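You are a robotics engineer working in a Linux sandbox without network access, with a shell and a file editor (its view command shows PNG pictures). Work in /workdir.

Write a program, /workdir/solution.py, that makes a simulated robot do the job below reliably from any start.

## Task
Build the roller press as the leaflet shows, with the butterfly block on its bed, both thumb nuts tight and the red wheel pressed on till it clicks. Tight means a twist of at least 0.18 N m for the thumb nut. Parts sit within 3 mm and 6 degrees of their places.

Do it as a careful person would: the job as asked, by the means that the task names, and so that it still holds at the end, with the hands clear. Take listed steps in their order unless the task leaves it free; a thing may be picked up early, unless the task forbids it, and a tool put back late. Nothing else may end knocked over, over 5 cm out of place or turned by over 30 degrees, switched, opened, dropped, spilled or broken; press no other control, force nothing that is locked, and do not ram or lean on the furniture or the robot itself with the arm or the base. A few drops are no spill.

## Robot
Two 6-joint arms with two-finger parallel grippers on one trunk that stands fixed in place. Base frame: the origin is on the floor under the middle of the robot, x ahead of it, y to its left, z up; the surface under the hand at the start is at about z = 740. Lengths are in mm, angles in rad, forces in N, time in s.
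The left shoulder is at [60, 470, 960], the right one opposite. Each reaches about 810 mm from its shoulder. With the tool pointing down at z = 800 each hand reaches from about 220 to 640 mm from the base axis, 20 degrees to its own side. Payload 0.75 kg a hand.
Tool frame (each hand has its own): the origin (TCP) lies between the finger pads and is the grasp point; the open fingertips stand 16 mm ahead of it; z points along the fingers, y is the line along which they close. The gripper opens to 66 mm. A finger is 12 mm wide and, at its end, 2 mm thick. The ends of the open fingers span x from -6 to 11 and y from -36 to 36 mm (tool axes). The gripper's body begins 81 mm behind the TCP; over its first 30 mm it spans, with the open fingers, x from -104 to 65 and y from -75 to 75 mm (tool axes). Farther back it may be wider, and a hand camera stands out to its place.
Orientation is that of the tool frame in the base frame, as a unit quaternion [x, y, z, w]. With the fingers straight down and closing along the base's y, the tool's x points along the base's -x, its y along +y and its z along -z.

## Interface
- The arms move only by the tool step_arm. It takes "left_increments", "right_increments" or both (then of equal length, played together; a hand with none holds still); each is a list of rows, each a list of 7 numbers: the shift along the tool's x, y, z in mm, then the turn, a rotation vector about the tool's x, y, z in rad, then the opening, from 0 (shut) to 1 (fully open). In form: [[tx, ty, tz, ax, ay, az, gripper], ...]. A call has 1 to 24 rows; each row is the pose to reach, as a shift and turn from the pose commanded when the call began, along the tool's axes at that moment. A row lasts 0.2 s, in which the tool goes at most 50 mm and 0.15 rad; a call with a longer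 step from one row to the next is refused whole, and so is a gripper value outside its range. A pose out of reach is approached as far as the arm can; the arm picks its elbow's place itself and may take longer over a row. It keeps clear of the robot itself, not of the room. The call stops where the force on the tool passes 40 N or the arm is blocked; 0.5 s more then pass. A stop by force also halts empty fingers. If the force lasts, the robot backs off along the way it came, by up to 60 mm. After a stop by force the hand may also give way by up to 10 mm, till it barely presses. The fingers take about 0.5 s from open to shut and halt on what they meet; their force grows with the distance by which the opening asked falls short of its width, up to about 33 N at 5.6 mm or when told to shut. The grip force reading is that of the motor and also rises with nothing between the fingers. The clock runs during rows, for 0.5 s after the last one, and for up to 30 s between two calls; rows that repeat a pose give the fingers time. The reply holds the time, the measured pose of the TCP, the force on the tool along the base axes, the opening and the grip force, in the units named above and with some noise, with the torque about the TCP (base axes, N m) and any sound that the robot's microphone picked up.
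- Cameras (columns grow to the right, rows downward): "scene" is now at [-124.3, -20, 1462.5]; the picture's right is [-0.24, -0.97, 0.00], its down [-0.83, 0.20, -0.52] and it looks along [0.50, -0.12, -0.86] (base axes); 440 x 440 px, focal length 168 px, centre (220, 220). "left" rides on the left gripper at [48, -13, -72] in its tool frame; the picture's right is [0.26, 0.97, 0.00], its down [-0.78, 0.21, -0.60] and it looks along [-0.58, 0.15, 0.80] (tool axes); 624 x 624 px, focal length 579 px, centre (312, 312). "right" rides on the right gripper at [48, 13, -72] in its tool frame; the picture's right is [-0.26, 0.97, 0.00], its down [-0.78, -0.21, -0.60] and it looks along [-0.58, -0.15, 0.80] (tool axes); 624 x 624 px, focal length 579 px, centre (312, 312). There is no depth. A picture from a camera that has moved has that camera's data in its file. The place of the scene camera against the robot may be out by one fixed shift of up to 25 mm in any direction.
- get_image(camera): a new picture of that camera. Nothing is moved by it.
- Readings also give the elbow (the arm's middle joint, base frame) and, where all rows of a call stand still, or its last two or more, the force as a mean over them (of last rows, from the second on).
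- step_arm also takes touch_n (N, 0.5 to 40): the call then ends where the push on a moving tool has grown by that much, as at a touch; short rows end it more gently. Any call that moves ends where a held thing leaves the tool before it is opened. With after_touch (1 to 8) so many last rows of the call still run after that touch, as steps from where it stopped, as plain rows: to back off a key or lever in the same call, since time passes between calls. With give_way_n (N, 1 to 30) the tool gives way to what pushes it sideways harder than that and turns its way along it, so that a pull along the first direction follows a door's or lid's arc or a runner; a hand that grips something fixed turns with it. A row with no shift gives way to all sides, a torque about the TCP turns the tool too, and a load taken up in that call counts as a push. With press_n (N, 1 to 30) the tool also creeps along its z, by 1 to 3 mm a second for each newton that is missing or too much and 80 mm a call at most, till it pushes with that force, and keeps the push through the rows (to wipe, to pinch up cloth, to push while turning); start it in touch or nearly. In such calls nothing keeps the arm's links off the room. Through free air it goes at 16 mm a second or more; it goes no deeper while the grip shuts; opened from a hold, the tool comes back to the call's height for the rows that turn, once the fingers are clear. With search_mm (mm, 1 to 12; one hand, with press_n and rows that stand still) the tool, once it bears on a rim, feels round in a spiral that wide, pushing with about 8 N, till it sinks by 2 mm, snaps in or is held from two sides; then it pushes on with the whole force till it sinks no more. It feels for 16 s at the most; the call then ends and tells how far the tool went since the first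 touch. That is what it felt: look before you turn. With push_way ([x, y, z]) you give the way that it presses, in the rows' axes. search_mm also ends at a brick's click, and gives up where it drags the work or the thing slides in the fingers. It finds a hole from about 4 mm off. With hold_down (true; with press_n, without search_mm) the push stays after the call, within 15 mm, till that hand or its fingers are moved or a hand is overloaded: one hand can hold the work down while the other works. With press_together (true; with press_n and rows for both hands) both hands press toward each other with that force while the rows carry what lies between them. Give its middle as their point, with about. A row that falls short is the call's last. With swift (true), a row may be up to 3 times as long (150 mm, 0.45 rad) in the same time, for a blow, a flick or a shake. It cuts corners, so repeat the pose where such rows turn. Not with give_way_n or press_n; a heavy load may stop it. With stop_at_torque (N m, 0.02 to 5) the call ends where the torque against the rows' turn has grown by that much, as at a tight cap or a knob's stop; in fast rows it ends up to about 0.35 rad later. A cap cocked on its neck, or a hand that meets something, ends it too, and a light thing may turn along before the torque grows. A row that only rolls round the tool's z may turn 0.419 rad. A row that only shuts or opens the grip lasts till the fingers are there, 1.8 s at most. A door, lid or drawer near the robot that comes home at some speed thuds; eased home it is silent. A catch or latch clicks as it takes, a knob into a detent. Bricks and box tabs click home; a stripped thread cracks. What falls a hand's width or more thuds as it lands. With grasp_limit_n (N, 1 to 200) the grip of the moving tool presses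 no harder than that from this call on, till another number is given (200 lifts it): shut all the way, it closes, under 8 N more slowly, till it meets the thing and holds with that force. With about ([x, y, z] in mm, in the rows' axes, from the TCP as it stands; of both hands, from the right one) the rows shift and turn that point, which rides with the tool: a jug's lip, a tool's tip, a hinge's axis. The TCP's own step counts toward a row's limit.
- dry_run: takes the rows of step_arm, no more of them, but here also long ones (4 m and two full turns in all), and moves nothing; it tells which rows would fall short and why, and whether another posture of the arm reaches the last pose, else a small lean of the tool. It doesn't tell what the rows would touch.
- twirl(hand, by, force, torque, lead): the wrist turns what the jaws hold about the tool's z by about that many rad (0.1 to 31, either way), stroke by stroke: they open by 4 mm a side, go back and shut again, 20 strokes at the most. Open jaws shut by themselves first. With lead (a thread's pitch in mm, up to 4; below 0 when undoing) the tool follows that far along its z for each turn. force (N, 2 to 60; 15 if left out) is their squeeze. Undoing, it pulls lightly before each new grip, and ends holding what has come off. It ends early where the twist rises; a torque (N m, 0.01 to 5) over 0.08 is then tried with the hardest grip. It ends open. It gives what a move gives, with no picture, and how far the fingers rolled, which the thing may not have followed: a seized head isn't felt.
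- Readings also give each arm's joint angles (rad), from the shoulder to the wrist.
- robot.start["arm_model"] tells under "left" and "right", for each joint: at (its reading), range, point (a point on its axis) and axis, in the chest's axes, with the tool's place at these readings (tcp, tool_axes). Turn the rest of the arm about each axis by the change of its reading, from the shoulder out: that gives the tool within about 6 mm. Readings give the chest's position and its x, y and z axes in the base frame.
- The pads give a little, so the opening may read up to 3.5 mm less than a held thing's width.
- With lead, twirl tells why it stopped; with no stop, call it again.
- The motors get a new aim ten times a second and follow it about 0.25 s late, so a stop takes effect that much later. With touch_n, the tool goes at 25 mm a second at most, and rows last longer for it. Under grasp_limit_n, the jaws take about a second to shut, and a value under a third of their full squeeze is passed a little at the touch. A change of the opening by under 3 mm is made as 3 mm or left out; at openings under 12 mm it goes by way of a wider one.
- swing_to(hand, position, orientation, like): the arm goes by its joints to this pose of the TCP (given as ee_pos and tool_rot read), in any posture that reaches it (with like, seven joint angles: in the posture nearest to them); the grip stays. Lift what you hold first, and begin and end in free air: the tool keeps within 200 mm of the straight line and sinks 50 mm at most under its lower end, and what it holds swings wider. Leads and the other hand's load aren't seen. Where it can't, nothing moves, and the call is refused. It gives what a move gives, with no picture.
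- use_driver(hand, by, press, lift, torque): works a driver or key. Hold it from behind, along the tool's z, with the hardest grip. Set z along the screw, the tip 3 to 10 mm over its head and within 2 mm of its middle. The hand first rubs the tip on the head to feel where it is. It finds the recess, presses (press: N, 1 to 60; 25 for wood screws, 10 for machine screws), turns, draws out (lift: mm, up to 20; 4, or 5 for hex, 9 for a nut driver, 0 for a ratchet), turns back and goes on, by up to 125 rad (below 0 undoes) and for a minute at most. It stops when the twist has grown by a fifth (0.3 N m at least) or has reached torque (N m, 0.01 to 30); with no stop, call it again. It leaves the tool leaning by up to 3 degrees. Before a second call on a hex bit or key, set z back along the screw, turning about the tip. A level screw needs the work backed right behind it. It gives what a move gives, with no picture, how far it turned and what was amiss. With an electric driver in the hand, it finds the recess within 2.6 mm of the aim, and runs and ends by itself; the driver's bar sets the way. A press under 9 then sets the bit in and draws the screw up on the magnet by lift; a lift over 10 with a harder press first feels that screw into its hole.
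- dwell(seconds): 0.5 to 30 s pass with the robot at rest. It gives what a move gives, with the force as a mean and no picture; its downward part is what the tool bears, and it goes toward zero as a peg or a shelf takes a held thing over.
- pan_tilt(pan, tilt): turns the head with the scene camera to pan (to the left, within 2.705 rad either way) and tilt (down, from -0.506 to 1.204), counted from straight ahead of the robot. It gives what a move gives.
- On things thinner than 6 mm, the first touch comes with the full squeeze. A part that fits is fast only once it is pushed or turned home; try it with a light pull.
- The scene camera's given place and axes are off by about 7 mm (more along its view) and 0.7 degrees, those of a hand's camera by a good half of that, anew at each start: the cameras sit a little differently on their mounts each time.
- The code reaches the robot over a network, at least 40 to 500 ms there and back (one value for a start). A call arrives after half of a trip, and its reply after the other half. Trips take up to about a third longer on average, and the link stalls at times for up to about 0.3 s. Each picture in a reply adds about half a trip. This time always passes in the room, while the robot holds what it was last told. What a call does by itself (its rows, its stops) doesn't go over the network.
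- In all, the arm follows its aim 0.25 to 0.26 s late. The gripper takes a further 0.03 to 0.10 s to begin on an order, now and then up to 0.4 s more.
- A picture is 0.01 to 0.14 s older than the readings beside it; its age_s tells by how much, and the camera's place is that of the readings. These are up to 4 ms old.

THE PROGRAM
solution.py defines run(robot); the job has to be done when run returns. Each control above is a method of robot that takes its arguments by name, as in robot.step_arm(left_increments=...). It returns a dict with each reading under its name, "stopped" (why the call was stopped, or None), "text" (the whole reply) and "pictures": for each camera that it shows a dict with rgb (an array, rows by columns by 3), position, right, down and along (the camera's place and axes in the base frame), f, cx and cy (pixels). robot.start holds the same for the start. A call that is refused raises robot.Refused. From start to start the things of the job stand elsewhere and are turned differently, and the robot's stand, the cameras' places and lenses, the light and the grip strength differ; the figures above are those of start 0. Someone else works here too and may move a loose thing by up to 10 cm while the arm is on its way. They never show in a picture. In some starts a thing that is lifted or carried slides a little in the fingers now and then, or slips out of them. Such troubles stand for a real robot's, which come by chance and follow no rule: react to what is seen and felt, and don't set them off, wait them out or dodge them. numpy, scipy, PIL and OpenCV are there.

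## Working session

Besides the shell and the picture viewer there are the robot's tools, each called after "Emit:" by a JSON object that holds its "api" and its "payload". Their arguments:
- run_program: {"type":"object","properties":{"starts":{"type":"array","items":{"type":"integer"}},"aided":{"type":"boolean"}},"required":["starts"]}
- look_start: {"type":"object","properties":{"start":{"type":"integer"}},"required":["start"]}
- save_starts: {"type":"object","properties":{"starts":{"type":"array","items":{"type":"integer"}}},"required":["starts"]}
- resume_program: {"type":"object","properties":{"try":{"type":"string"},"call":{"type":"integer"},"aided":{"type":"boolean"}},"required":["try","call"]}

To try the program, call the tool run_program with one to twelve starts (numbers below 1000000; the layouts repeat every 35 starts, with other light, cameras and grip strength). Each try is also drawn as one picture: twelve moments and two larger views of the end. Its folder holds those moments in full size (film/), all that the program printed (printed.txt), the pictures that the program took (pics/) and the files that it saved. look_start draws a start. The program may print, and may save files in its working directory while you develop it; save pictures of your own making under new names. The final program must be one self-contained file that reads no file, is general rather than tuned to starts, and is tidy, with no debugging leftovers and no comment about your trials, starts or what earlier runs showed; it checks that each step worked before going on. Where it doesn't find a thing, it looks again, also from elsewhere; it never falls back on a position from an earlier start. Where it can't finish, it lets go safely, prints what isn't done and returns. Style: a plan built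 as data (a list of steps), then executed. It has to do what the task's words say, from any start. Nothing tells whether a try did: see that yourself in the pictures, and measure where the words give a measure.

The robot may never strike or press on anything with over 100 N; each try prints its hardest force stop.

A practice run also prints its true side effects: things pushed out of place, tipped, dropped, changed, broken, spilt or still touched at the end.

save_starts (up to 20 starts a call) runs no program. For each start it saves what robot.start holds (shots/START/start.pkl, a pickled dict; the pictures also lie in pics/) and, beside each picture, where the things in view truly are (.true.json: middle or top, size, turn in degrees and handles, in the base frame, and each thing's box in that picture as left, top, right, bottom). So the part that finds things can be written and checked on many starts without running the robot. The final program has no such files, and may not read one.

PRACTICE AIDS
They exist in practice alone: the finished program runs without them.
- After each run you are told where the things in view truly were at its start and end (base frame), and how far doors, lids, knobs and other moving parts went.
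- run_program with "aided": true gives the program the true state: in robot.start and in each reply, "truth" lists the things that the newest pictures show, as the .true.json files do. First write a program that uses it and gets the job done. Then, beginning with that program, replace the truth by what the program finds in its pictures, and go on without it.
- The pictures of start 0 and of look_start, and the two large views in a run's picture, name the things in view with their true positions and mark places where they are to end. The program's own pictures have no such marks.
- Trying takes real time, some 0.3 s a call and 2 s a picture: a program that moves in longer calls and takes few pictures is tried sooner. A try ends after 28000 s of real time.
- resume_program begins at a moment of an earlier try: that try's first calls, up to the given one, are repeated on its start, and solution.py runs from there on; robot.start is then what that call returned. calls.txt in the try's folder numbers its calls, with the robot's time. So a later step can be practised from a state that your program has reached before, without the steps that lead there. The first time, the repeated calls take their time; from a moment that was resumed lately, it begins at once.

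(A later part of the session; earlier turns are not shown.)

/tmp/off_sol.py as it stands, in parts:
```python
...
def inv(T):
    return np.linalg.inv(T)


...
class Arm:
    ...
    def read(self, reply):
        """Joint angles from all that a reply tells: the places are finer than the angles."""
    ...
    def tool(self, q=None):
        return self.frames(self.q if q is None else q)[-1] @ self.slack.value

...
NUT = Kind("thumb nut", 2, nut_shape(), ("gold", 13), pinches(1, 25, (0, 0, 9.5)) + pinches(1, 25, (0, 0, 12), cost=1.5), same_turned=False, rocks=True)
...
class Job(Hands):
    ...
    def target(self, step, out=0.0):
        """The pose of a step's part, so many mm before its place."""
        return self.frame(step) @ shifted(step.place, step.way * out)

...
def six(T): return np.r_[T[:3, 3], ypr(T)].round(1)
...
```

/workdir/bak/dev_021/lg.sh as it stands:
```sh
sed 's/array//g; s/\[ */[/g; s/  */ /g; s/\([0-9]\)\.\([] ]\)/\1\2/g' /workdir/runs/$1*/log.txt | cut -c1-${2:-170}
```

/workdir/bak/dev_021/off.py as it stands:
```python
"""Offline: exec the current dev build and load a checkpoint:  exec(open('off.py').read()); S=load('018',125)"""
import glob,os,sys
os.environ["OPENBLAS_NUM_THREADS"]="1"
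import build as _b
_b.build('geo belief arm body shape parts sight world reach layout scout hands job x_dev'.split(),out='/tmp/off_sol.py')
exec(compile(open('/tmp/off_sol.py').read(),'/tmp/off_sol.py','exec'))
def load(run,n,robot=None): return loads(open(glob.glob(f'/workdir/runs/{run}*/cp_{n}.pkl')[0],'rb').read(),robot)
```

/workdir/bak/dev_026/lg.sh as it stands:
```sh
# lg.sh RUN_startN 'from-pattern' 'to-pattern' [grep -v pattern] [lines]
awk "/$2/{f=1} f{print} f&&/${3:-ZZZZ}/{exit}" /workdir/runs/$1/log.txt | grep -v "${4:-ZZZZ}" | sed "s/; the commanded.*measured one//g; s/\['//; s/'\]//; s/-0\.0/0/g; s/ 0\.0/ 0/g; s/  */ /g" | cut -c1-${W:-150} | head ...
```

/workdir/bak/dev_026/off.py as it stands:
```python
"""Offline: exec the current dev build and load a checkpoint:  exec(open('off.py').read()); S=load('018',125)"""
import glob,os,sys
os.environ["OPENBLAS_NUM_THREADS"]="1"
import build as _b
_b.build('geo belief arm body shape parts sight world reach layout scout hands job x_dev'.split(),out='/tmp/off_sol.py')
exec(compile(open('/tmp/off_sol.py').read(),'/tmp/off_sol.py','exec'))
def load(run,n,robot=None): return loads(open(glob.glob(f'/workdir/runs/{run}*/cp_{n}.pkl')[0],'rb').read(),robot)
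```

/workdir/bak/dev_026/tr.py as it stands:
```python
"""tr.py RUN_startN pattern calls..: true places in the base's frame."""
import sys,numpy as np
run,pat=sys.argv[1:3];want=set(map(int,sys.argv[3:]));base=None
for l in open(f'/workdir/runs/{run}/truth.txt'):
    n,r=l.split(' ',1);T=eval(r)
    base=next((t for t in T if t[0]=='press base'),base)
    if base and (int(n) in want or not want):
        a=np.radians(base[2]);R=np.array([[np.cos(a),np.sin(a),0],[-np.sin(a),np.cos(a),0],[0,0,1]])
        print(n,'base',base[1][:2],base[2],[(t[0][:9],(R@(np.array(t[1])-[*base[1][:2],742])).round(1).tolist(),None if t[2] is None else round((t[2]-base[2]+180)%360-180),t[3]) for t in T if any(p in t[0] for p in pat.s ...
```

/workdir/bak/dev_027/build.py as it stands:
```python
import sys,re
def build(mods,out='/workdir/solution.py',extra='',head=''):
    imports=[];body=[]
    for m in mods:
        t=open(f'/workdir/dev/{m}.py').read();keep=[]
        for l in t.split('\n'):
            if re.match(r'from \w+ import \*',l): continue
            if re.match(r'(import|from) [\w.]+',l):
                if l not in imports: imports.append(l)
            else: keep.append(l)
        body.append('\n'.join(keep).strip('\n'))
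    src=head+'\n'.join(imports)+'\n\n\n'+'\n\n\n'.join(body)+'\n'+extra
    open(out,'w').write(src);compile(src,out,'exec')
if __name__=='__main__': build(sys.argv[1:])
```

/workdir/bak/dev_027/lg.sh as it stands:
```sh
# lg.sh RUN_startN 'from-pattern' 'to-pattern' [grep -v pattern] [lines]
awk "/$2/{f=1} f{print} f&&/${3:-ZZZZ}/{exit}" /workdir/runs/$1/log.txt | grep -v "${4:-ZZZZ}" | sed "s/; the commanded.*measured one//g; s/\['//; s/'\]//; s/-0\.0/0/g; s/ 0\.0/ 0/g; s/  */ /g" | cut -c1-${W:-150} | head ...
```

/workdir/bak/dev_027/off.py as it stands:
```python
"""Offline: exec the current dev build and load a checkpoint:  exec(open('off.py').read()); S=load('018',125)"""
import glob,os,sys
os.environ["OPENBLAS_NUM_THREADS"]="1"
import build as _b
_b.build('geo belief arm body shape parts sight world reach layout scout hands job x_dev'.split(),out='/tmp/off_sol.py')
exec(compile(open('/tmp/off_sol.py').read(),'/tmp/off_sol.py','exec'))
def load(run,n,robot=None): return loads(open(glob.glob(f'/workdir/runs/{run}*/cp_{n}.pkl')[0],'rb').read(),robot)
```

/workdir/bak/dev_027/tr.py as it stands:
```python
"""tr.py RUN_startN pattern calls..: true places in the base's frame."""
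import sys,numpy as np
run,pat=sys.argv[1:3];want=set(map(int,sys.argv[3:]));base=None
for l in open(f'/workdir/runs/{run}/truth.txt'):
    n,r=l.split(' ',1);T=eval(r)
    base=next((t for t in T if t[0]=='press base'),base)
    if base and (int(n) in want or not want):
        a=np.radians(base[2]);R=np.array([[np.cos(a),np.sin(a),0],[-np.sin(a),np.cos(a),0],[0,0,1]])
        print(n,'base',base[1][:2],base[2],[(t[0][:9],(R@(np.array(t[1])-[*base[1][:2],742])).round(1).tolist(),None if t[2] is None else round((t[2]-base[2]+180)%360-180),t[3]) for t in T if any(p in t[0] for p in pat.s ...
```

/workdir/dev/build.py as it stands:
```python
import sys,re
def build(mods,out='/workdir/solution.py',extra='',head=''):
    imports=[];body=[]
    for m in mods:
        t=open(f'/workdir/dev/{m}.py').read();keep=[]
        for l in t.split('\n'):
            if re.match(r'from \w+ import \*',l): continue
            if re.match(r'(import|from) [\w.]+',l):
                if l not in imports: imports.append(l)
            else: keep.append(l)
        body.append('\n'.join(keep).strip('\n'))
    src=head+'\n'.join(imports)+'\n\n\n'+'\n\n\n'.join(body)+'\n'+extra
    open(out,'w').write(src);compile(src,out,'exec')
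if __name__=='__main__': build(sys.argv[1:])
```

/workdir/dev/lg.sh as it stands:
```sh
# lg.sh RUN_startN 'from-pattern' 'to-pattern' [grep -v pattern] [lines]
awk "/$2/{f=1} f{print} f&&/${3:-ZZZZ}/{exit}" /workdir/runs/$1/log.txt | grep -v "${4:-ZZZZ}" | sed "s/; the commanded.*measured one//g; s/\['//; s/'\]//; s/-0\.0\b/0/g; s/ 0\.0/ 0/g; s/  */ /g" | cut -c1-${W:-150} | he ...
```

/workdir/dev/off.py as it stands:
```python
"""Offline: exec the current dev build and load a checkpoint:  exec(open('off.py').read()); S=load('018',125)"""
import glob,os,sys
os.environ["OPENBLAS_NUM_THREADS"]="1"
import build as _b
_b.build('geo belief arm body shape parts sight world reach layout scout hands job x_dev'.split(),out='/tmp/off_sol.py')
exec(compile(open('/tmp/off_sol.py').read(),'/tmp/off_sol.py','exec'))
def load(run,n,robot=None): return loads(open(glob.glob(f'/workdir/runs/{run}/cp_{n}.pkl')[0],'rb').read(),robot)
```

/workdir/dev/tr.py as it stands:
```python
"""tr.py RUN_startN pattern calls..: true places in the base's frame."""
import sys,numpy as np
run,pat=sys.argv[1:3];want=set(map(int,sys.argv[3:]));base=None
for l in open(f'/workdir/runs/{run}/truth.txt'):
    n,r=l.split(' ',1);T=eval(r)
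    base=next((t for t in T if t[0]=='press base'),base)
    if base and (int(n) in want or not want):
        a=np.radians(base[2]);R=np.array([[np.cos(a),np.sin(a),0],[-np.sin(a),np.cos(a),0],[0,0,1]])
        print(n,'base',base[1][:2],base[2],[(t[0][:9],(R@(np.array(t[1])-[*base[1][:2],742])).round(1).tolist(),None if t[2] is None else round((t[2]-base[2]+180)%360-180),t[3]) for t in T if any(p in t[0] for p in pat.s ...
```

View /tmp/a.png

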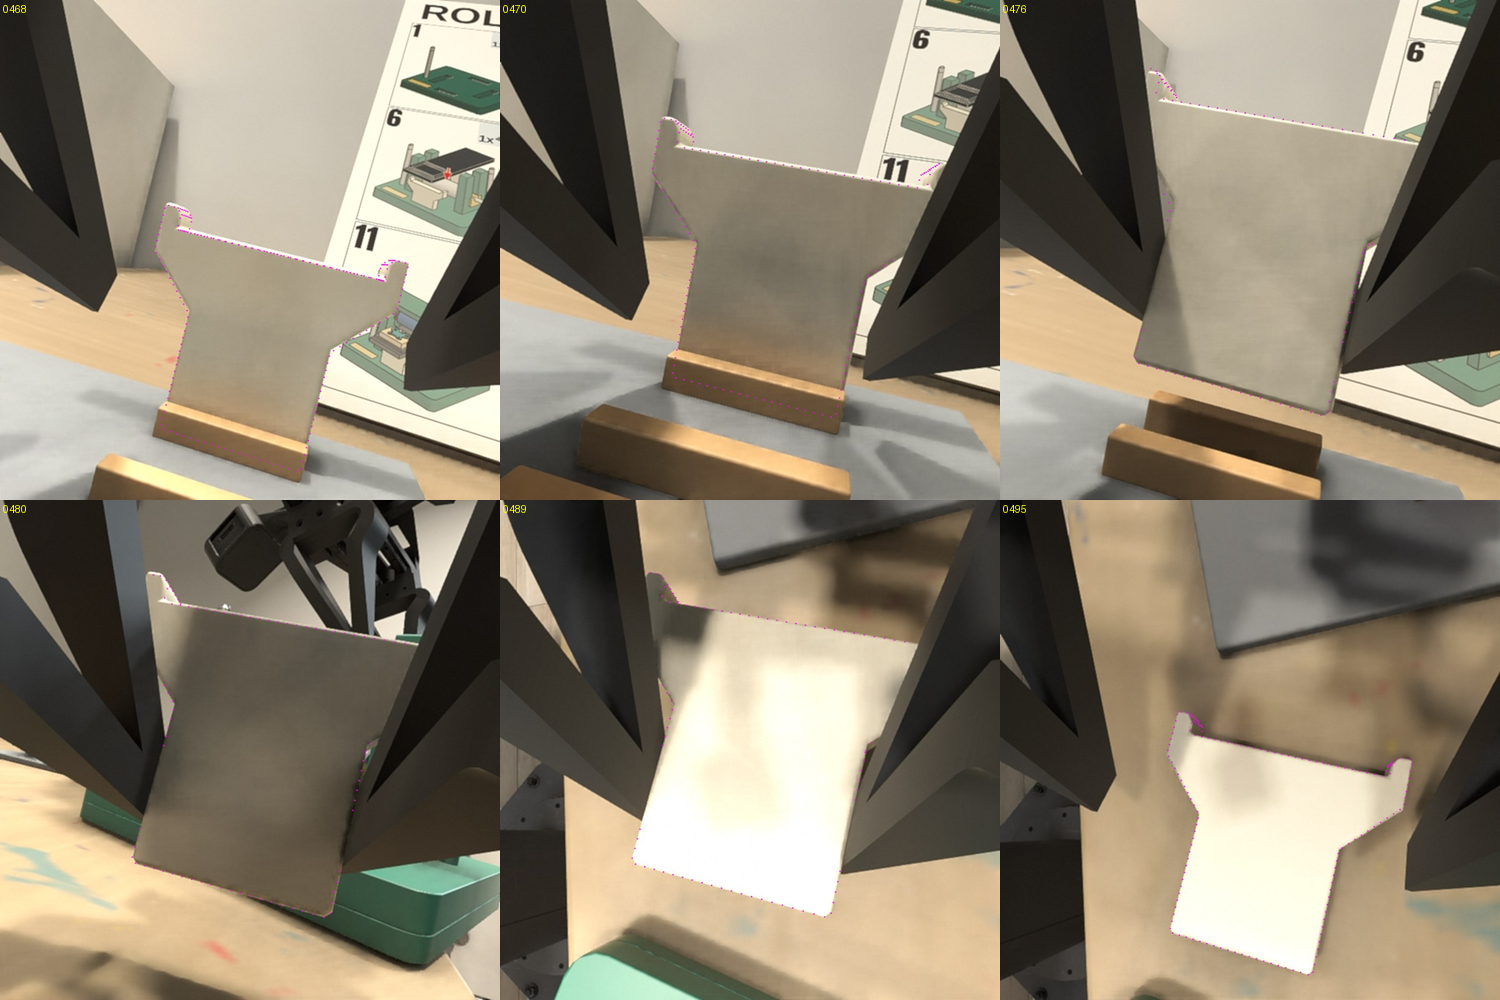

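```bash
cd /workdir/dev; for s in 5 18; do echo == $s; grep -n 'STEP 1[34]\|took\|ENTERED thumb\|STOP\|TROUBLE\|stroke\|TIGHT\|  roll' ../runs/027_start$s/log.txt | awk '/STEP 13/{f=1} f' | sed 's/^[0-9]*://; s/; the commanded.*//; s/  */ /g' | cut -c1-135 | awk '/roll/{n++; if(n>6) next} /ENTERED|took/{n=0} {print}' | head -64; done
```

```text
== 5
[801 1205] STEP 13 thumb nut
[810 1223] took 24.7 0.0 0.9 -1.0 -0.2 0.1 -0.1
[828 1255] ENTERED thumb nut 0.0 0.0 0.0
[830 1258] roll -1.96 q -1.951 tw 0.067 w 16.7 F 4.6 2.1 -4.3 | 4.2 10.0 29.4 179.2 -1.1 76.5
[831 1260] roll -2.80 q -2.793 tw 0.051 w 16.7 F 7.2 8.5 -2.7 | -2.9 5.8 31.6 179.3 -0.7 125.4
[832 1261] TROUBLE the thumb nut is not between the fingers
[837 1268] STEP 13 thumb nut
[847 1292] took 24.7 0.2 0.6 0.4 -0.2 0.2 0.1
[853 1302] roll -0.12 q -0.119 tw 0.032 w 24.7 F -0.4 -1.1 1.1 | 4.0 -4.0 29.8 -179.0 -1.7 -27.1
[854 1304] roll -2.80 q -2.800 tw -0.042 w 24.7 F 1.5 1.0 -0.4 | 2.9 -3.6 30.4 178.5 0.9 126.5
[857 1309] roll 0.00 q -0.010 tw -0.047 w 25.0 F -1.6 -2.8 2.1 | 4.1 -4.5 28.5 -178.9 -1.7 -33.3
[858 1311] roll 2.80 q 2.784 tw -0.047 w 25.0 F 2.2 3.5 -0.2 | 3.4 -3.9 27.4 179.6 1.9 166.5
[858 1311] stroke False
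[861 1316] roll -0.01 q -0.005 tw -0.010 w 33.8 F -0.5 0.5 0.4 | 3.5 -3.7 27.5 -178.9 -1.6 -33.7
[862 1318] roll -2.80 q -2.800 tw 0.009 w 33.8 F -0.8 -0.1 -0.5 | 3.3 -3.9 27.5 178.5 1.2 126.5
[870 1329] stroke False
[882 1346] stroke False
[894 1362] stroke False
[904 1377] stroke False
[914 1391] stroke False
[924 1406] stroke False
[933 1417] stroke True
[970 1447] TIGHT -0.302
[976 1453] STEP 14 thumb nut
[983 1464] took 24.5 -0.8 0.1 0.4 0.1 -0.1 -0.2
[999 1489] ENTERED thumb nut 0.0 0.0 0.0
[1001 1494] roll -1.46 q -1.449 tw 0.017 w 24.5 F 5.7 10.7 2.4 | 0.7 2.3 31.0 177.7 -0.3 61.3
[1002 1495] roll -2.80 q -2.793 tw 0.026 w 24.5 F 0.7 2.0 -1.6 | -1.5 0.9 31.8 179.4 1.7 138.5
[1005 1500] roll 0.00 q -0.012 tw -0.007 w 25.0 F -4.3 -8.9 5.0 | 0.4 -0.5 28.5 179.8 -2.6 -20.9
[1006 1503] step_arm {} STOP:stopped in row 9 (right hand): the held thing left the tool
[1006 1503] TROUBLE stopped in row 9 (right hand): the held thing left the tool
[1013 1517] STEP 14 thumb nut
[1018 1524] TROUBLE the hand does not get to the thumb nut
[1023 1530] STEP 14 thumb nut
[1028 1537] TROUBLE the hand does not get to the thumb nut
[1033 1543] STEP 14 thumb nut
[1041 1554] TROUBLE the thumb nut is not between the fingers
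== 18
[660 996] STEP 13 thumb nut
[669 1015] took 25.1 -0.7 -0.1 -0.3 -0.2 -0.1 -0.1
[684 1032] ENTERED thumb nut 0.0 0.0 0.0
[686 1036] step_arm {} STOP:stopped in row 5 (right hand): the held thing left the tool
[686 1036] TROUBLE stopped in row 5 (right hand): the held thing left the tool
[693 1047] STEP 13 thumb nut
[701 1062] took 25.1 0.0 0.3 -1.3 -0.1 0.3 0.2
[708 1074] roll -0.59 q -0.583 tw 0.020 w 25.1 F 0.2 -0.8 -0.4 | 1.8 4.3 29.3 179.7 -0.5 -8.5
[709 1076] roll -2.80 q -2.793 tw -0.022 w 25.1 F 3.9 3.4 -0.4 | 0.2 5.8 29.9 179.9 -0.1 118.1
[712 1081] roll 0.00 q -0.007 tw -0.021 w 25.1 F 0.0 -0.3 2.6 | 0.8 4.3 28.3 -179.7 -0.5 -41.3
[713 1083] roll 2.80 q 2.789 tw -0.049 w 25.1 F -2.8 -3.7 0.4 | 0.5 4.5 27.8 179.9 0.5 158.5
[713 1083] stroke False
[716 1088] roll -0.00 q 0.002 tw -0.061 w 34.0 F 1.9 1.3 -1.0 | 0.1 4.7 28.2 -179.7 -0.4 -41.7
[717 1090] roll -2.80 q -2.793 tw -0.030 w 34.0 F 1.3 2.1 -1.1 | 0.0 5.0 27.9 179.5 0.1 118.5
[723 1098] stroke False
[735 1114] stroke False
[745 1129] stroke False
[757 1145] stroke False
[769 1162] stroke False
[792 1185] stroke True
[826 1216] TIGHT -0.307
[832 1222] STEP 14 thumb nut
[841 1238] took 24.6 -0.6 1.1 0.7 -0.1 -1.1 0.1
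[859 1267] ENTERED thumb nut 0.0 0.0 0.0
[861 1271] roll -1.02 q -1.021 tw -0.009 w 24.6 F -0.6 -1.9 -1.3 | 0.3 -0.6 28.8 -179.7 -0.5 26.8
[862 1273] roll -2.80 q -2.793 tw -0.002 w 24.6 F 5.4 11.1 4.1 | -0.3 -0.9 28.9 179.6 -0.4 128.4
[865 1278] roll 0.00 q -0.009 tw -0.058 w 24.8 F -0.5 -2.4 0.0 | -0.0 -0.8 24.6 -179.5 0.3 -31.1
[866 1281] step_arm {} STOP:stopped in row 9 (right hand): the held thing left the tool
[866 1281] TROUBLE stopped in row 9 (right hand): the held thing left the tool
[867 1283] step_arm {} STOP:stopped in row 4 (right hand): the held thing left the tool
[867 1283] TROUBLE stopped in row 4 (right hand): the held thing left the tool
[878 1306] STEP 14 thumb nut
[883 1314] TROUBLE the hand does not get to the thumb nut
[888 1321] STEP 14 thumb nut
[893 1327] TROUBLE the hand does not get to the thumb nut
```

```bash
cd /workdir/dev; W=170 sh lg.sh 027_start18 'STEP 13' '^.735 ' 'ZZZ' 60 | tail -48; python3 tr.py 027_start18 'thumb,base' 682 684 695 706 719 827 859 880| cut -c1-300
```

```text
[660 996] take right thumb nut lean 1 w 25 357.6 -531.9 742.7 0.8 -1.2 180.0
[664 1009] exam thumb nut e66 p84 s100 u2 357.5 -532.0 742.8 0.5 -1.1 180.0
[666 1011] see r thumb e58 p95 s100 u2 357.5 -532.0 742.9 0.5 -0.9 180.0
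[669 1015] took 25.1 -0.7 -0.1 -0.3 -0.2 -0.1 -0.1
[671 1017] see r thumb e57 p93 s91 u1 361.3 -534.1 764.8 -0.3 -0.4 179.4
[674 1024] see r thumb e54 p93 s91 u0 off -1.4 1.0 24.4 0.4 0.8 -0.4
[677 1028] see l base e84 p70 s9 u0 | thumb e78 p85 s76 u3 off -1.5 1.7 23.7 0.6 0.9 -0.4
[678 1028] see r base e89 p99 s6 u1 | thumb e54 p92 s91 u0 off -1.3 1.7 23.7 0.5 0.8 -0.4
[678 1028] attend eyes 2 q 0.9 0.4 1.5 0 1.2 2.2
[679 1030] bring 17 off 0.1 -1.3 15.7 -0.1 -0.2 0 F -0.7 0.6 1.7 w 25.1
[680 1030] see l base e84 p70 s8 u0 | thumb e71 p91 s82 u3 off 0.1 -1.2 15.5 0 -0.2 0
[681 1030] see r base e91 p99 s6 u0 | thumb e55 p92 s91 u0 off 0.1 -1.1 15.6 0 -0.1 -0.1
[682 1032] adv off -1.2 -0.1 8.7 0.2 0.1 0 F 0.8 1.3 12.7 w 24.6
[683 1032] see l base e86 p70 s6 u0 | thumb e82 p93 s63 u1 off -0.8 0.2 8.5 0.5 0.1 0.2
[684 1032] see r base e94 p100 s5 u0 | thumb e60 p92 s87 u2 off -0.8 0.2 8.6 0.6 0.2 0.2
[684 1032] ENTERED thumb nut 0 0 0
[684 1032] CHECKPOINT before screw cpu 123
[686 1036] step_arm {} STOP:stopped in row 5 (right hand): the held thing left the tool
[686 1036] TROUBLE stopped in row 5 (right hand): the held thing left the tool
[687 1037] release [] F 0.6 0.5 -4.2 w 0
[693 1047] STEP 13 thumb nut
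[693 1047] take right thumb nut lean 1 w 25 341.3 -101.2 868.5 0.6 0.2 -88.7
[696 1056] SHOVED thumb nut 0.21->0.58
[696 1056] see r thumb e58 p92 s100 u1 off -0.6 4.0 11.6 0.1 -0.5 0.2
[698 1058] see r thumb e54 p92 s100 u9 off -0.6 3.9 10.7 -0.4 0.2 0.2
[701 1062] took 25.1 0 0.3 -1.3 -0.1 0.3 0.2
[705 1071] see l base e51 p90 s28 u5 | thumb e71 p87 s60 u5 off -0.3 3.0 8.9 -0.7 -0.5 0.4
[706 1071] see r base e3 p97 s3 u0 | thumb e53 p93 s90 u4 off -0.3 3.6 8.7 -0.8 0 0.4
[706 1071] attend eyes 2 q 0.9 0.5 1.5 0 1.2 1.6
[706 1071] CHECKPOINT before screw cpu 125
[708 1074] roll -0.59 q -0.583 tw 020 w 25.1 F 0.2 -0.8 -0.4 | 1.8 4.3 29.3 179.7 -0.5 -8.5
[709 1076] roll -2.80 q -2.793 tw -0.022 w 25.1 F 3.9 3.4 -0.4 | 0.2 5.8 29.9 179.9 -0.1 118.1
[712 1081] roll 00 q -0.007 tw -0.021 w 25.1 F 0 -0.3 2.6 | 0.8 4.3 28.3 -179.7 -0.5 -41.3
[713 1083] roll 2.80 q 2.789 tw -0.049 w 25.1 F -2.8 -3.7 0.4 | 0.5 4.5 27.8 179.9 0.5 158.5
[713 1083] stroke False
[716 1088] roll -0.00 q 002 tw -0.061 w 34.0 F 1.9 1.3 -1.0 | 0.1 4.7 28.2 -179.7 -0.4 -41.7
[717 1090] roll -2.80 q -2.793 tw -0.030 w 34.0 F 1.3 2.1 -1.1 | 0 5.0 27.9 179.5 0.1 118.5
[718 1090] see l base e66 p93 s29 u18 | thumb e75 p89 s84 u5 off 0.9 2.4 5.9 0.3 -0.9 0.3
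[719 1090] see r base e74 p77 s13 u16 | thumb e60 p91 s100 u12 off 0.3 0.4 6.9 0.9 -0.4 0.2
[722 1095] roll 00 q -0.010 tw -0.000 w 25.4 F 1.6 0.4 2.0 | 0 0.7 26.8 -179.5 -0.7 -43.0
[723 1098] roll 2.80 q 2.791 tw -0.017 w 25.4 F -2.9 -2.9 1.8 | 0.7 0 26.2 180.0 0.9 156.4
[723 1098] stroke False
[726 1102] roll -0.00 q -0.002 tw 002 w 34.6 F -0.3 0 -0.1 | 0.5 -0.2 26.9 -179.8 -0.9 -43.6
[727 1104] roll -2.80 q -2.791 tw 010 w 34.6 F -0.2 -0.5 -0.6 | 0.6 0.3 27.0 179.4 0.6 116.2
[728 1104] see l base e69 p92 s30 u1 | thumb e76 p89 s81 u1 off 0.7 0.4 5.6 0.6 -1.2 0.2
[729 1104] see r base e76 p84 s12 u7 | thumb e60 p94 s100 u8 off 0.4 0.1 5.7 -0.5 -1.1 0.2
[734 1112] roll 00 q -0.007 tw -0.052 w 25.1 F -0.2 -0.3 5.0 | 1.7 -0.7 24.9 -179.8 -0.8 -43.5
[735 1114] roll 2.80 q 2.794 tw -0.008 w 25.1 F 1.0 2.1 1.0 | -0.7 0.8 24.2 179.9 0 156.0
684 base [322.0, -30.0] -88.0 [('press bas', [0.0, 0.0, 63.0], 0, 0), ('thumb nut', [68.6, 15.6, 133.0], 53, 0)]
706 base [325.0, -32.0] -86.0 [('press bas', [0.0, 0.0, 63.0], 0, 0), ('thumb nut', [67.2, 15.3, 133.0], 2, 0)]
719 base [325.0, -32.0] -86.0 [('press bas', [0.0, 0.0, 63.0], 0, 0), ('thumb nut', [67.2, 15.3, 132.0], -53, 0)]
859 base [324.0, -32.0] -86.0 [('press bas', [0.0, 0.0, 63.0], 0, 0), ('thumb nut', [-68.2, -15.3, 133.0], 104, 0), ('thumb nut', [67.3, 16.3, 125.0], -157, 0)]
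880 base [318.0, -37.0] -81.0 [('press bas', [0.0, 0.0, 63.0], 0, 0), ('thumb nut', [-68.4, -16.5, 132.0], 92, 0), ('thumb nut', [68.4, 16.5, 125.0], -156, 0)]
```

```bash
cd /workdir/dev; cat > /tmp/t.py <<'E'
exec(open('off.py').read())
for run,cp,lo,hi in (('027_start18',859,858,870),('027_start18',684,682,688),('027_start5',999,997,1009),('027_start5',828,826,833)):
    S=load(run,cp); M=np.loadtxt(f'/workdir/runs/{run}/motors.txt'); st=[s for s in S.steps if s.kind is NUT and s.thing][-1]
    a=st.thing.carrier
    print(run,cp,'nut in hand',six(st.thing.place.value))
    for r in M:
        if lo<=r[0]<=hi and r[1]==(a.name=='left'):
            q,aim=r[2:8],r[8:14]
            print(int(r[0]),'tool',six(inv(S.target(st))@a.tool(q)),'aim',six(inv(S.target(st))@a.tool(aim))[:3],'F',r[20:23],'T',r[23:26],'w',r[26])
E
python3 - < /tmp/t.py; sed -n '866,868p' ../runs/027_start18/calls.txt | cut -c1-300
```

```text
027_start18 859 nut in hand [  -0.3    0.3   20.  -179.1   -0.8  -75. ]
860 tool [   0.2   -0.8   28.4 -179.5    0.2  -74.8] aim [-2.7  0.6 43.1] F [-2.5 -5.3 -4.9] T [ 0.28 -0.1   0.03] w 24.6
861 tool [  -0.3   -0.7   28.3 -179.7   -0.4   26.8] aim [-3.4 -0.1 43.1] F [-0.6 -1.9 -1.3] T [ 0.08 -0.05  0.01] w 24.6
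862 tool [ -0.1  -1.5  28.4 179.6  -0.3 128.4] aim [-2.5 -0.6 43. ] F [ 5.4 11.1  4.1] T [-0.15  0.09  0.  ] w 24.6
863 tool [ -0.2  -1.3  27.9 179.7  -0.4 128.8] aim [-2.5 -0.6 43. ] F [ 5.  10.5  3.3] T [-0.19  0.06 -0.01] w 24.8
864 tool [  0.5  -1.5  25.6 179.7  -0.3 128.6] aim [ 0.  -1.7 29. ] F [-1.5 -5.7  1.5] T [ 0.24  0.02 -0.02] w 24.8
865 tool [  -0.4   -0.3   24.1 -179.4    0.4  -31.2] aim [-0.6 -0.6 29. ] F [-0.5 -2.4  0. ] T [ 0.15 -0.08  0.06] w 24.8
868 tool [-12.3 -10.9  28.8 179.2  -1.8 169.7] aim [-14.7  -9.7  41.6] F [ 1.2  2.9 -2.3] T [ 0.13 -0.01  0.  ] w 0.0
869 tool [-12.7 -10.7  30.2 179.1  -1.9 169.7] aim [-15.   -9.6  44. ] F [ 0.   1.5 -3.2] T [ 0.23 -0.04 -0.03] w 0.0
870 tool [-13.6 -10.   33.4 179.   -2.5 169.7] aim [-15.   -9.6  44. ] F [ 5.1 12.2  1. ] T [-0.14  0.07  0.01] w 5.9
027_start18 684 nut in hand [  -1.7    0.4   20.1  179.7   -0.6 -165.1]
682 tool [  -2.5   -0.9   28.6  179.3    0.6 -164.9] aim [-2.8 -0.  29.4] F [ 0.8  1.3 12.7] T [-0.26  0.25  0.03] w 24.6
685 tool [  -2.5   -1.    28.7  179.3    0.6 -164.9] aim [-5.5  1.8 40.6] F [1.6 2.7 2.6] T [-0.17  0.18  0.03] w 24.6
687 tool [  -9.6  -11.    29.6 -179.7    0.5  -81.6] aim [-11.8  -9.1  40.7] F [ 0.6  0.5 -4.2] T [0.08 0.02 0.  ] w 0.0
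688 tool [ -10.6  -10.    31.5 -179.9    0.8  -82. ] aim [-12.6  -8.4  41.5] F [ 2.7  4.6 -2.5] T [-0.14  0.14  0.01] w 0.0
027_start5 999 nut in hand [  -2.4   -0.1   22.4 -178.5   -2.8  -15. ]
997 tool [  1.5   0.2  30.6 179.4  -2.8 -14.8] aim [-0.3 -1.3 30.7] F [ 3.   4.  12.5] T [-0.24  0.06  0.01] w 24.5
1000 tool [  1.5   0.2  30.7 179.4  -2.8 -14.7] aim [-1.7  1.6 45. ] F [-1.4 -0.2  1.1] T [ 0.1  -0.05  0.01] w 24.5
1001 tool [  0.1   2.6  31.  177.5  -0.4  61.4] aim [-2.5  1.2 45. ] F [ 5.7 10.7  2.4] T [-0.08  0.08 -0.02] w 24.5
1002 tool [ -1.9   0.3  31.9 179.2   1.7 138.6] aim [-2.2  0.3 45. ] F [ 0.7  2.  -1.6] T [ 0.3  -0.17 -0.02] w 24.5
1003 tool [ -1.9   0.2  31.9 179.3   1.7 139.1] aim [-2.2  0.3 45. ] F [ 4.   7.3 -0.2] T [ 0.13 -0.13 -0.04] w 25.0
1004 tool [ -1.8   0.1  31.  179.3   1.8 139.3] aim [-1.6  0.3 32.7] F [1.7 4.  4. ] T [-0.09  0.07  0.  ] w 25.0
1005 tool [  0.6   0.2  28.6 179.6  -2.6 -20.8] aim [-0.9  1.5 32.7] F [-4.3 -8.9  5. ] T [ 0.16 -0.11  0.01] w 25.0
1007 tool [ -11.6  -13.7   32.9 -179.4    0.2  179.9] aim [-13.9 -12.8  42.8] F [ 5.1  8.5 -1. ] T [-0.15  0.08  0.  ] w 0.0
1008 tool [ -13.3  -12.8   38.4 -179.6   -0.5  179.8] aim [-14.7 -12.4  47.5] F [ 6.3 11.3  0.7] T [-0.15  0.09 -0.01] w 0.0
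1009 tool [ -13.7  -13.    38.4 -179.7   -0.6  179.9] aim [-14.7 -12.4  47.5] F [1.8 4.2 0.8] T [-0.16  0.11  0.02] w 6.0
027_start5 828 nut in hand [  -0.8   -0.4   21.1 -179.6   -2.1   30. ]
826 tool [  0.4   0.4  28.8 179.4  -1.3  29.9] aim [-0.1  2.3 29. ] F [-0.7  0.4  9.1] T [-0.13  0.18 -0.05] w 24.7
829 tool [  0.4   0.2  28.8 179.3  -1.2  29.8] aim [-2.9  2.7 38.6] F [-1.6 -1.5 -3.6] T [-0.08 -0.19  0.02] w 24.7
830 tool [  4.3   9.9  28.8 179.1  -1.1  76.4] aim [-2.8  2.6 38.6] F [ 4.6  2.1 -4.3] T [-0.01 -0.23 -0.06] w 16.7
831 tool [ -2.7   5.8  30.8 179.2  -0.7 125.3] aim [-2.7  2.7 38.6] F [ 7.2  8.5 -2.7] T [ 0.02 -0.04 -0.05] w 16.7
832 tool [ -2.7   5.7  31.2 179.2  -0.7 125.4] aim [-2.7  2.7 38.6] F [ 5.2  5.6 -2.5] T [ 0.27 -0.21 -0.02] w 17.0
833 tool [ -3.5   6.   31.2 179.4  -0.9 125.7] aim [-5.9  8.  41.1] F [ 2.5  2.2 -0.7] T [-0.15  0.12 -0.03] w 17.0
866 1281.1 s step_arm
867 1283.0 s step_arm
868 1284.4 s step_arm
```

```bash
cd /workdir/dev; python3 sum.py 027 1 5 18 | cut -c1-200; grep -n -B1 -A3 RETRIEVE ../runs/027_start1/log.txt | cut -c1-170 | head -24
```

```text
1 Fr!99!101@249
  115:cheek0laa+
  161:cheek1laaaaa+
  244:beari2la+
  277:beari3la+
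  313:drive4la+(-1.7 -0.2 0.3)
  354:bed5laa+
  404:bed6la+
  438:bed7r!450F
  457:bed7Fra+
  494:butte8rSa+^be^be
  533:top9la+(1.3 0.3 0.3) ?
  579:press10ra+^ch ?
  625:press11rRRaR+R ?
  669:bridg12ra+^br
  718:thumb13rRRaR+sRsRsRsRsRsRsRTR
  881:thumb14r!884
  885:thumb14!885
  886:thumb14!886
  887:thumb14!887 T1343
5 Fr@239
  115:cheek0la+
  152:cheek1la+
  185:beari2ra+
  221:beari3lra+
  294:drive4la+
  331:bed5la+
  367:bed6l!373
  378:bed6lraaaaa+
  476:bed7ra+
  509:butte8ra+^bu!556
  557:butte8r^be
  584:top9la+ ?
  624:bed7r
  647:press10ra+ ?
  693:press11ra+ ?
  735:bridg12ra+!778
  779:bridg12r
  801:thumb13ra+!832
  837:thumb13r^thssssssssT
  976:thumb14ra+!1006
  1013:thumb14l!1018
  1023:thumb14l!1028
  1033:thumb14l!1041 T1555
18 r@176
  86:cheek0la+
  119:cheek1la+
  152:beari2la+
  189:beari3la+
  226:drive4la+(1.4 -0.4 0.3)
  264:bed5la+^be(1.4 0.3 -0.7)
  298:bed6laaaaaa+(-0.8 -1.5 -0.2)
  382:bed7ra+
  416:butte8ra+
  451:top9la+ ?^be
  492:press10raS+ ?
  533:press11rSa+(-0.1 1.5 -0.4) ?
  573:bridg12r!581F
  588:bridg12Fra+!636
  637:bridg12r
  660:thumb13ra+!686
  693:thumb13r^thsssssssT
  832:thumb14ra+!866!867
  878:thumb14l!883
  888:thumb14l!893 T1329
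411-[640 999]   see r press e65 p95 s81 u0 off 0.7 1.8 41.1 -0.1 0.2 0.5
412:[644 1009] RETRIEVE 294.2 -46.4 742.0 0.0 -0.0 88.3
413-[644 1009]   see l base e27 p70 s57 u1 | cheek e65 p97 s65 u3 | press e66 p93 s77 u2 off 1.9 0.6 41.2 -0.2 0.1 0.5
414-[645 1009]   see r base e74 p74 s22 u6 | cheek e85 p100 s47 u9 | press e64 p95 s81 u1 off 2.0 1.2 41.4 -0.3 0.0 0.4
415-[645 1009]   attend eyes 2 q 1.1 0.3 1.7 -0.2 1.1 -2.0
416-[646 1012]    bring 35 ['off 0.6 0.6 34.4 -0.0 0.1 0.1'] F 0.7 0.2 2.0 w 20.4
417:[647 1012] RETRIEVE 294.5 -46.6 742.0 0.0 -0.0 88.3
418-[647 1012]   see l base e29 p70 s57 u4 | cheek e62 p98 s57 u2 | press e68 p94 s79 u2 off 0.6 0.6 34.3 0.0 0.1 0.1
419-[648 1012]   see r base e75 p71 s21 u3 | cheek e76 p100 s46 u4 | press e66 p95 s82 u1 off 0.6 0.6 34.4 -0.0 0.1 0.1
420-[649 1014]    adv ['off -0.3 -0.4 23.1 -0.2 -0.0 -0.2'] F 0.3 0.6 2.0 w 20.4
421:[650 1014] RETRIEVE 294.6 -46.6 742.0 0.0 -0.0 88.3
422-[650 1014]   see l base e29 p70 s54 u1 | cheek e69 p99 s52 u0 | press e69 p94 s66 u2 off -0.4 -0.1 22.8 1.4 0.1 -0.1
423-[651 1014]   see r base e81 p72 s21 u7 | cheek e68 p96 s43 u2 | press e71 p95 s72 u13 off -0.4 -0.5 22.4 -0.5 0.2 -0.1
424-[651 1014]   ENTERED pressure block 0.0 0.0 0.0
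425-[652 1016]    bring 8.5 ['off -0.3 0.0 8.7 0.2 -0.2 -0.1'] F -0.2 0.1 2.2 w 20.4
426:[653 1016] RETRIEVE 295.3 -46.2 742.0 0.0 -0.0 88.2
427-[653 1016]   see l base e28 p70 s54 u3 | cheek e70 p100 s51 u3 | press e60 p93 s47 u3 off -0.4 -1.5 8.1 -2.2 -0.1 0.3
428-[654 1016]   see r base e82 p81 s21 u3 | cheek e68 p99 s44 u12 | press e71 p95 s62 u4 off -0.5 0.0 8.1 -0.2 -0.1 -0.1
429-[654 1016] release ['off -0.5 0.0 8.1 -0.2 -0.1 -0.1'] F -0.2 0.1 2.2 w 20.4
--
482-[735 1144]   see r thumb e56 p96 s88 u1 off 1.7 -0.2 24.2 0.9 -0.1 0.2
483:[739 1154] RETRIEVE 294.7 -47.0 742.0 0.0 -0.0 88.4
484-[739 1154]   see l base e28 p70 s50 u2 | thumb e74 p93 s59 u5 off 2.7 -0.6 22.5 0.9 -0.3 0.2
485-[740 1154]   see r base e75 p100 s11 u2 | thumb e57 p95 s88 u1 off 2.3 -0.6 22.7 1.0 -0.4 0.3
```

```bash
cd /workdir/dev; cat > /tmp/t.py <<'E'
from PIL import Image
r='/workdir/runs/'
fs=[r+'027_start1/o0644.jpg',r+'027_start1/o0739.jpg']
W=Image.new('RGB',(1500,750))
for i,f in enumerate(fs): W.paste(Image.open(f).resize((750,750)),(750*i,0))
W.save('/tmp/a.png')
E
python3 - < /tmp/t.py; for p in '027_start5 STEP.8 STEP.9' '027_start5 STEP.12 STEP.13' '027_start18 ^.588 STEP.13' '027_start7 STEP.4 STEP.5' '027_start20 STEP.5 STEP.6'; do set -- $p; echo "== $p"; W=150 sh lg.sh $1 $2 $3 'ZZZ' 200 | grep -B7 'not sit' ; done
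```

```text
== 027_start5 STEP.8 STEP.9
[548 843] bring -6.5 off -3.4 -0.2 2.5 0.2 1.5 -0.3 F -3.3 -6.2 16.3 w 34.9
[549 843] see l base e78 p80 s60 u0 | bed e62 p95 s45 u2 | butte e63 p86 s72 u1 off -4.7 0.2 2.6 -0.2 1.7 -0.8
[550 843] see r base e60 p100 s4 u0 | bed e33 p82 s30 u3 | butte e49 p90 s86 u2 off -4.7 0.1 2.7 -0.3 2.0 -0.8
[550 843] release off -4.7 0.1 2.7 -0.3 2.0 -0.8 F -3.3 -6.2 16.3 w 34.9
[555 850] SHOVED butterfly block 0.35->0.68
[555 850] see l base e79 p83 s64 u0 | bed e57 p98 s39 u15 | butte e68 p82 s100 u1 off -7.8 -5.0 2.8 -0.3 1.2 -0.1
[556 850] see r base e60 p70 s5 u1 | bed e13 p93 s19 u2 | butte e57 p86 s90 u8 off -4.9 -3.7 1.1 0 0.8 -0.1
[556 850] TROUBLE the butterfly block does not sit right
== 027_start5 STEP.12 STEP.13
[769 1161] see r base e82 p70 s3 u0 | bridg e91 p100 s55 u0 off 0.2 1.1 5.9 0.2 0.1 -0.2
[770 1163] bring -9.5 off -0.2 1.0 5.7 0.3 0.6 -0.1 F -5.6 -9.2 23.4 w 49.5
[771 1163] see l base e80 p79 s21 u1 | bridg e88 p96 s65 u0 off -0.2 1.1 6.0 0.2 0.1 -0.1
[772 1163] see r base e79 p70 s3 u0 | bridg e92 p99 s54 u0 off 0 1.1 6.0 0.2 0.1 -0.1
[772 1163] release off 0 1.1 6.0 0.2 0.1 -0.1 F -5.6 -9.2 23.4 w 49.5
[777 1170] see l base e85 p84 s20 u1 | bridg e89 p97 s96 u2 off 0.1 1.2 5.9 0.1 0.1 0
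[778 1170] see r base e92 p93 s8 u1 | bridg e88 p100 s59 u1 off -0.6 1.0 6.3 0 0.1 0
[778 1170] TROUBLE the bridge does not sit right
== 027_start18 ^.588 STEP.13
[627 950] see r base e79 p70 s3 u0 | bridg e88 p97 s55 u1 off -0.6 0.2 6.4 0.1 0.2 -0.1
[628 953] bring -9.5 off -1.1 -0.1 5.4 0.2 0.4 0.2 F -6.4 -11.9 20.5 w 49.4
[629 953] see l base e84 p98 s29 u0 | bridg e87 p99 s85 u1 off -0.7 0.3 6.4 0.2 0.2 0
[630 953] see r base e81 p70 s3 u1 | bridg e88 p97 s56 u1 off -0.5 0.2 6.3 0.2 0.3 -0.1
[630 953] release off -0.5 0.2 6.3 0.2 0.3 -0.1 F -6.4 -11.9 20.5 w 49.4
[635 959] see l base e83 p97 s27 u0 | bridg e71 p99 s91 u14 off 2.0 0.8 2.2 0 1.9 -0.2
[636 959] see r base e91 p98 s10 u1 | bridg e69 p99 s59 u10 off 0.7 0.9 2.9 -0.1 1.9 -0.3
[636 959] TROUBLE the bridge does not sit right
== 027_start7 STEP.4 STEP.5
[324 593] bring 3.0 off -0.5 -0.1 2.3 -0.1 0.1 -0.1 F 4.6 -9.6 -5.2 w 29.4
[325 594] bring -0.5 off -1.0 -0.4 1.1 -0.3 0.5 0.1 F 0.5 -0.3 3.1 w 29.4
[326 594] see r base e68 p97 s33 u0 | drive e66 p75 s9 u1 off -0.8 -0.8 0.9 -0.2 1.1 0.3
[327 594] see l base e68 p100 s9 u1 | drive e73 p96 s69 u2 off -0.9 -0.8 0.7 -0.2 0.9 -0.1
[327 594] release off -0.9 -0.8 0.7 -0.2 0.9 -0.1 F 0.5 -0.3 3.1 w 29.4
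[332 602] see r base e67 p97 s35 u0 | drive e77 p87 s32 u2 off -3.3 -1.5 1.9 -0.2 1.6 1.0
[333 602] see l base e76 p84 s22 u4 | drive e82 p98 s59 u15 off -2.3 -0.9 0.7 -0.3 0.5 0.3
[333 602] TROUBLE the drive roller does not sit right
== 027_start20 STEP.5 STEP.6
[383 648] bring -0.5 off -2.4 0.4 0.8 -0.1 0.4 -0.1 F 8.1 -12.3 -3.0 w 11.2
[384 648] see r base e66 p93 s48 u0 | bed r e57 p70 s43 u1 off -2.9 -0.4 0.1 -0.3 -0.2 -0.1
[385 648] see l base e83 p77 s13 u1 | bed r e51 p94 s66 u12 off -0.4 0 0.7 -0.1 -0.4 0.2
[385 648] release off -0.4 0 0.7 -0.1 -0.4 0.2 F 8.1 -12.3 -3.0 w 11.2
[390 654] SHOVED bed rest 0.51->0.69
[390 654] see r base e63 p91 s49 u0 | bed r e72 p77 s83 u3 off -2.9 -0.1 1.9 0 6.1 -0.3
[391 654] see l base e79 p70 s26 u7 | bed r e62 p100 s97 u5 off -0.9 0 2.3 -0.3 5.9 -0.2
[391 654] TROUBLE the bed rest does not sit right
```

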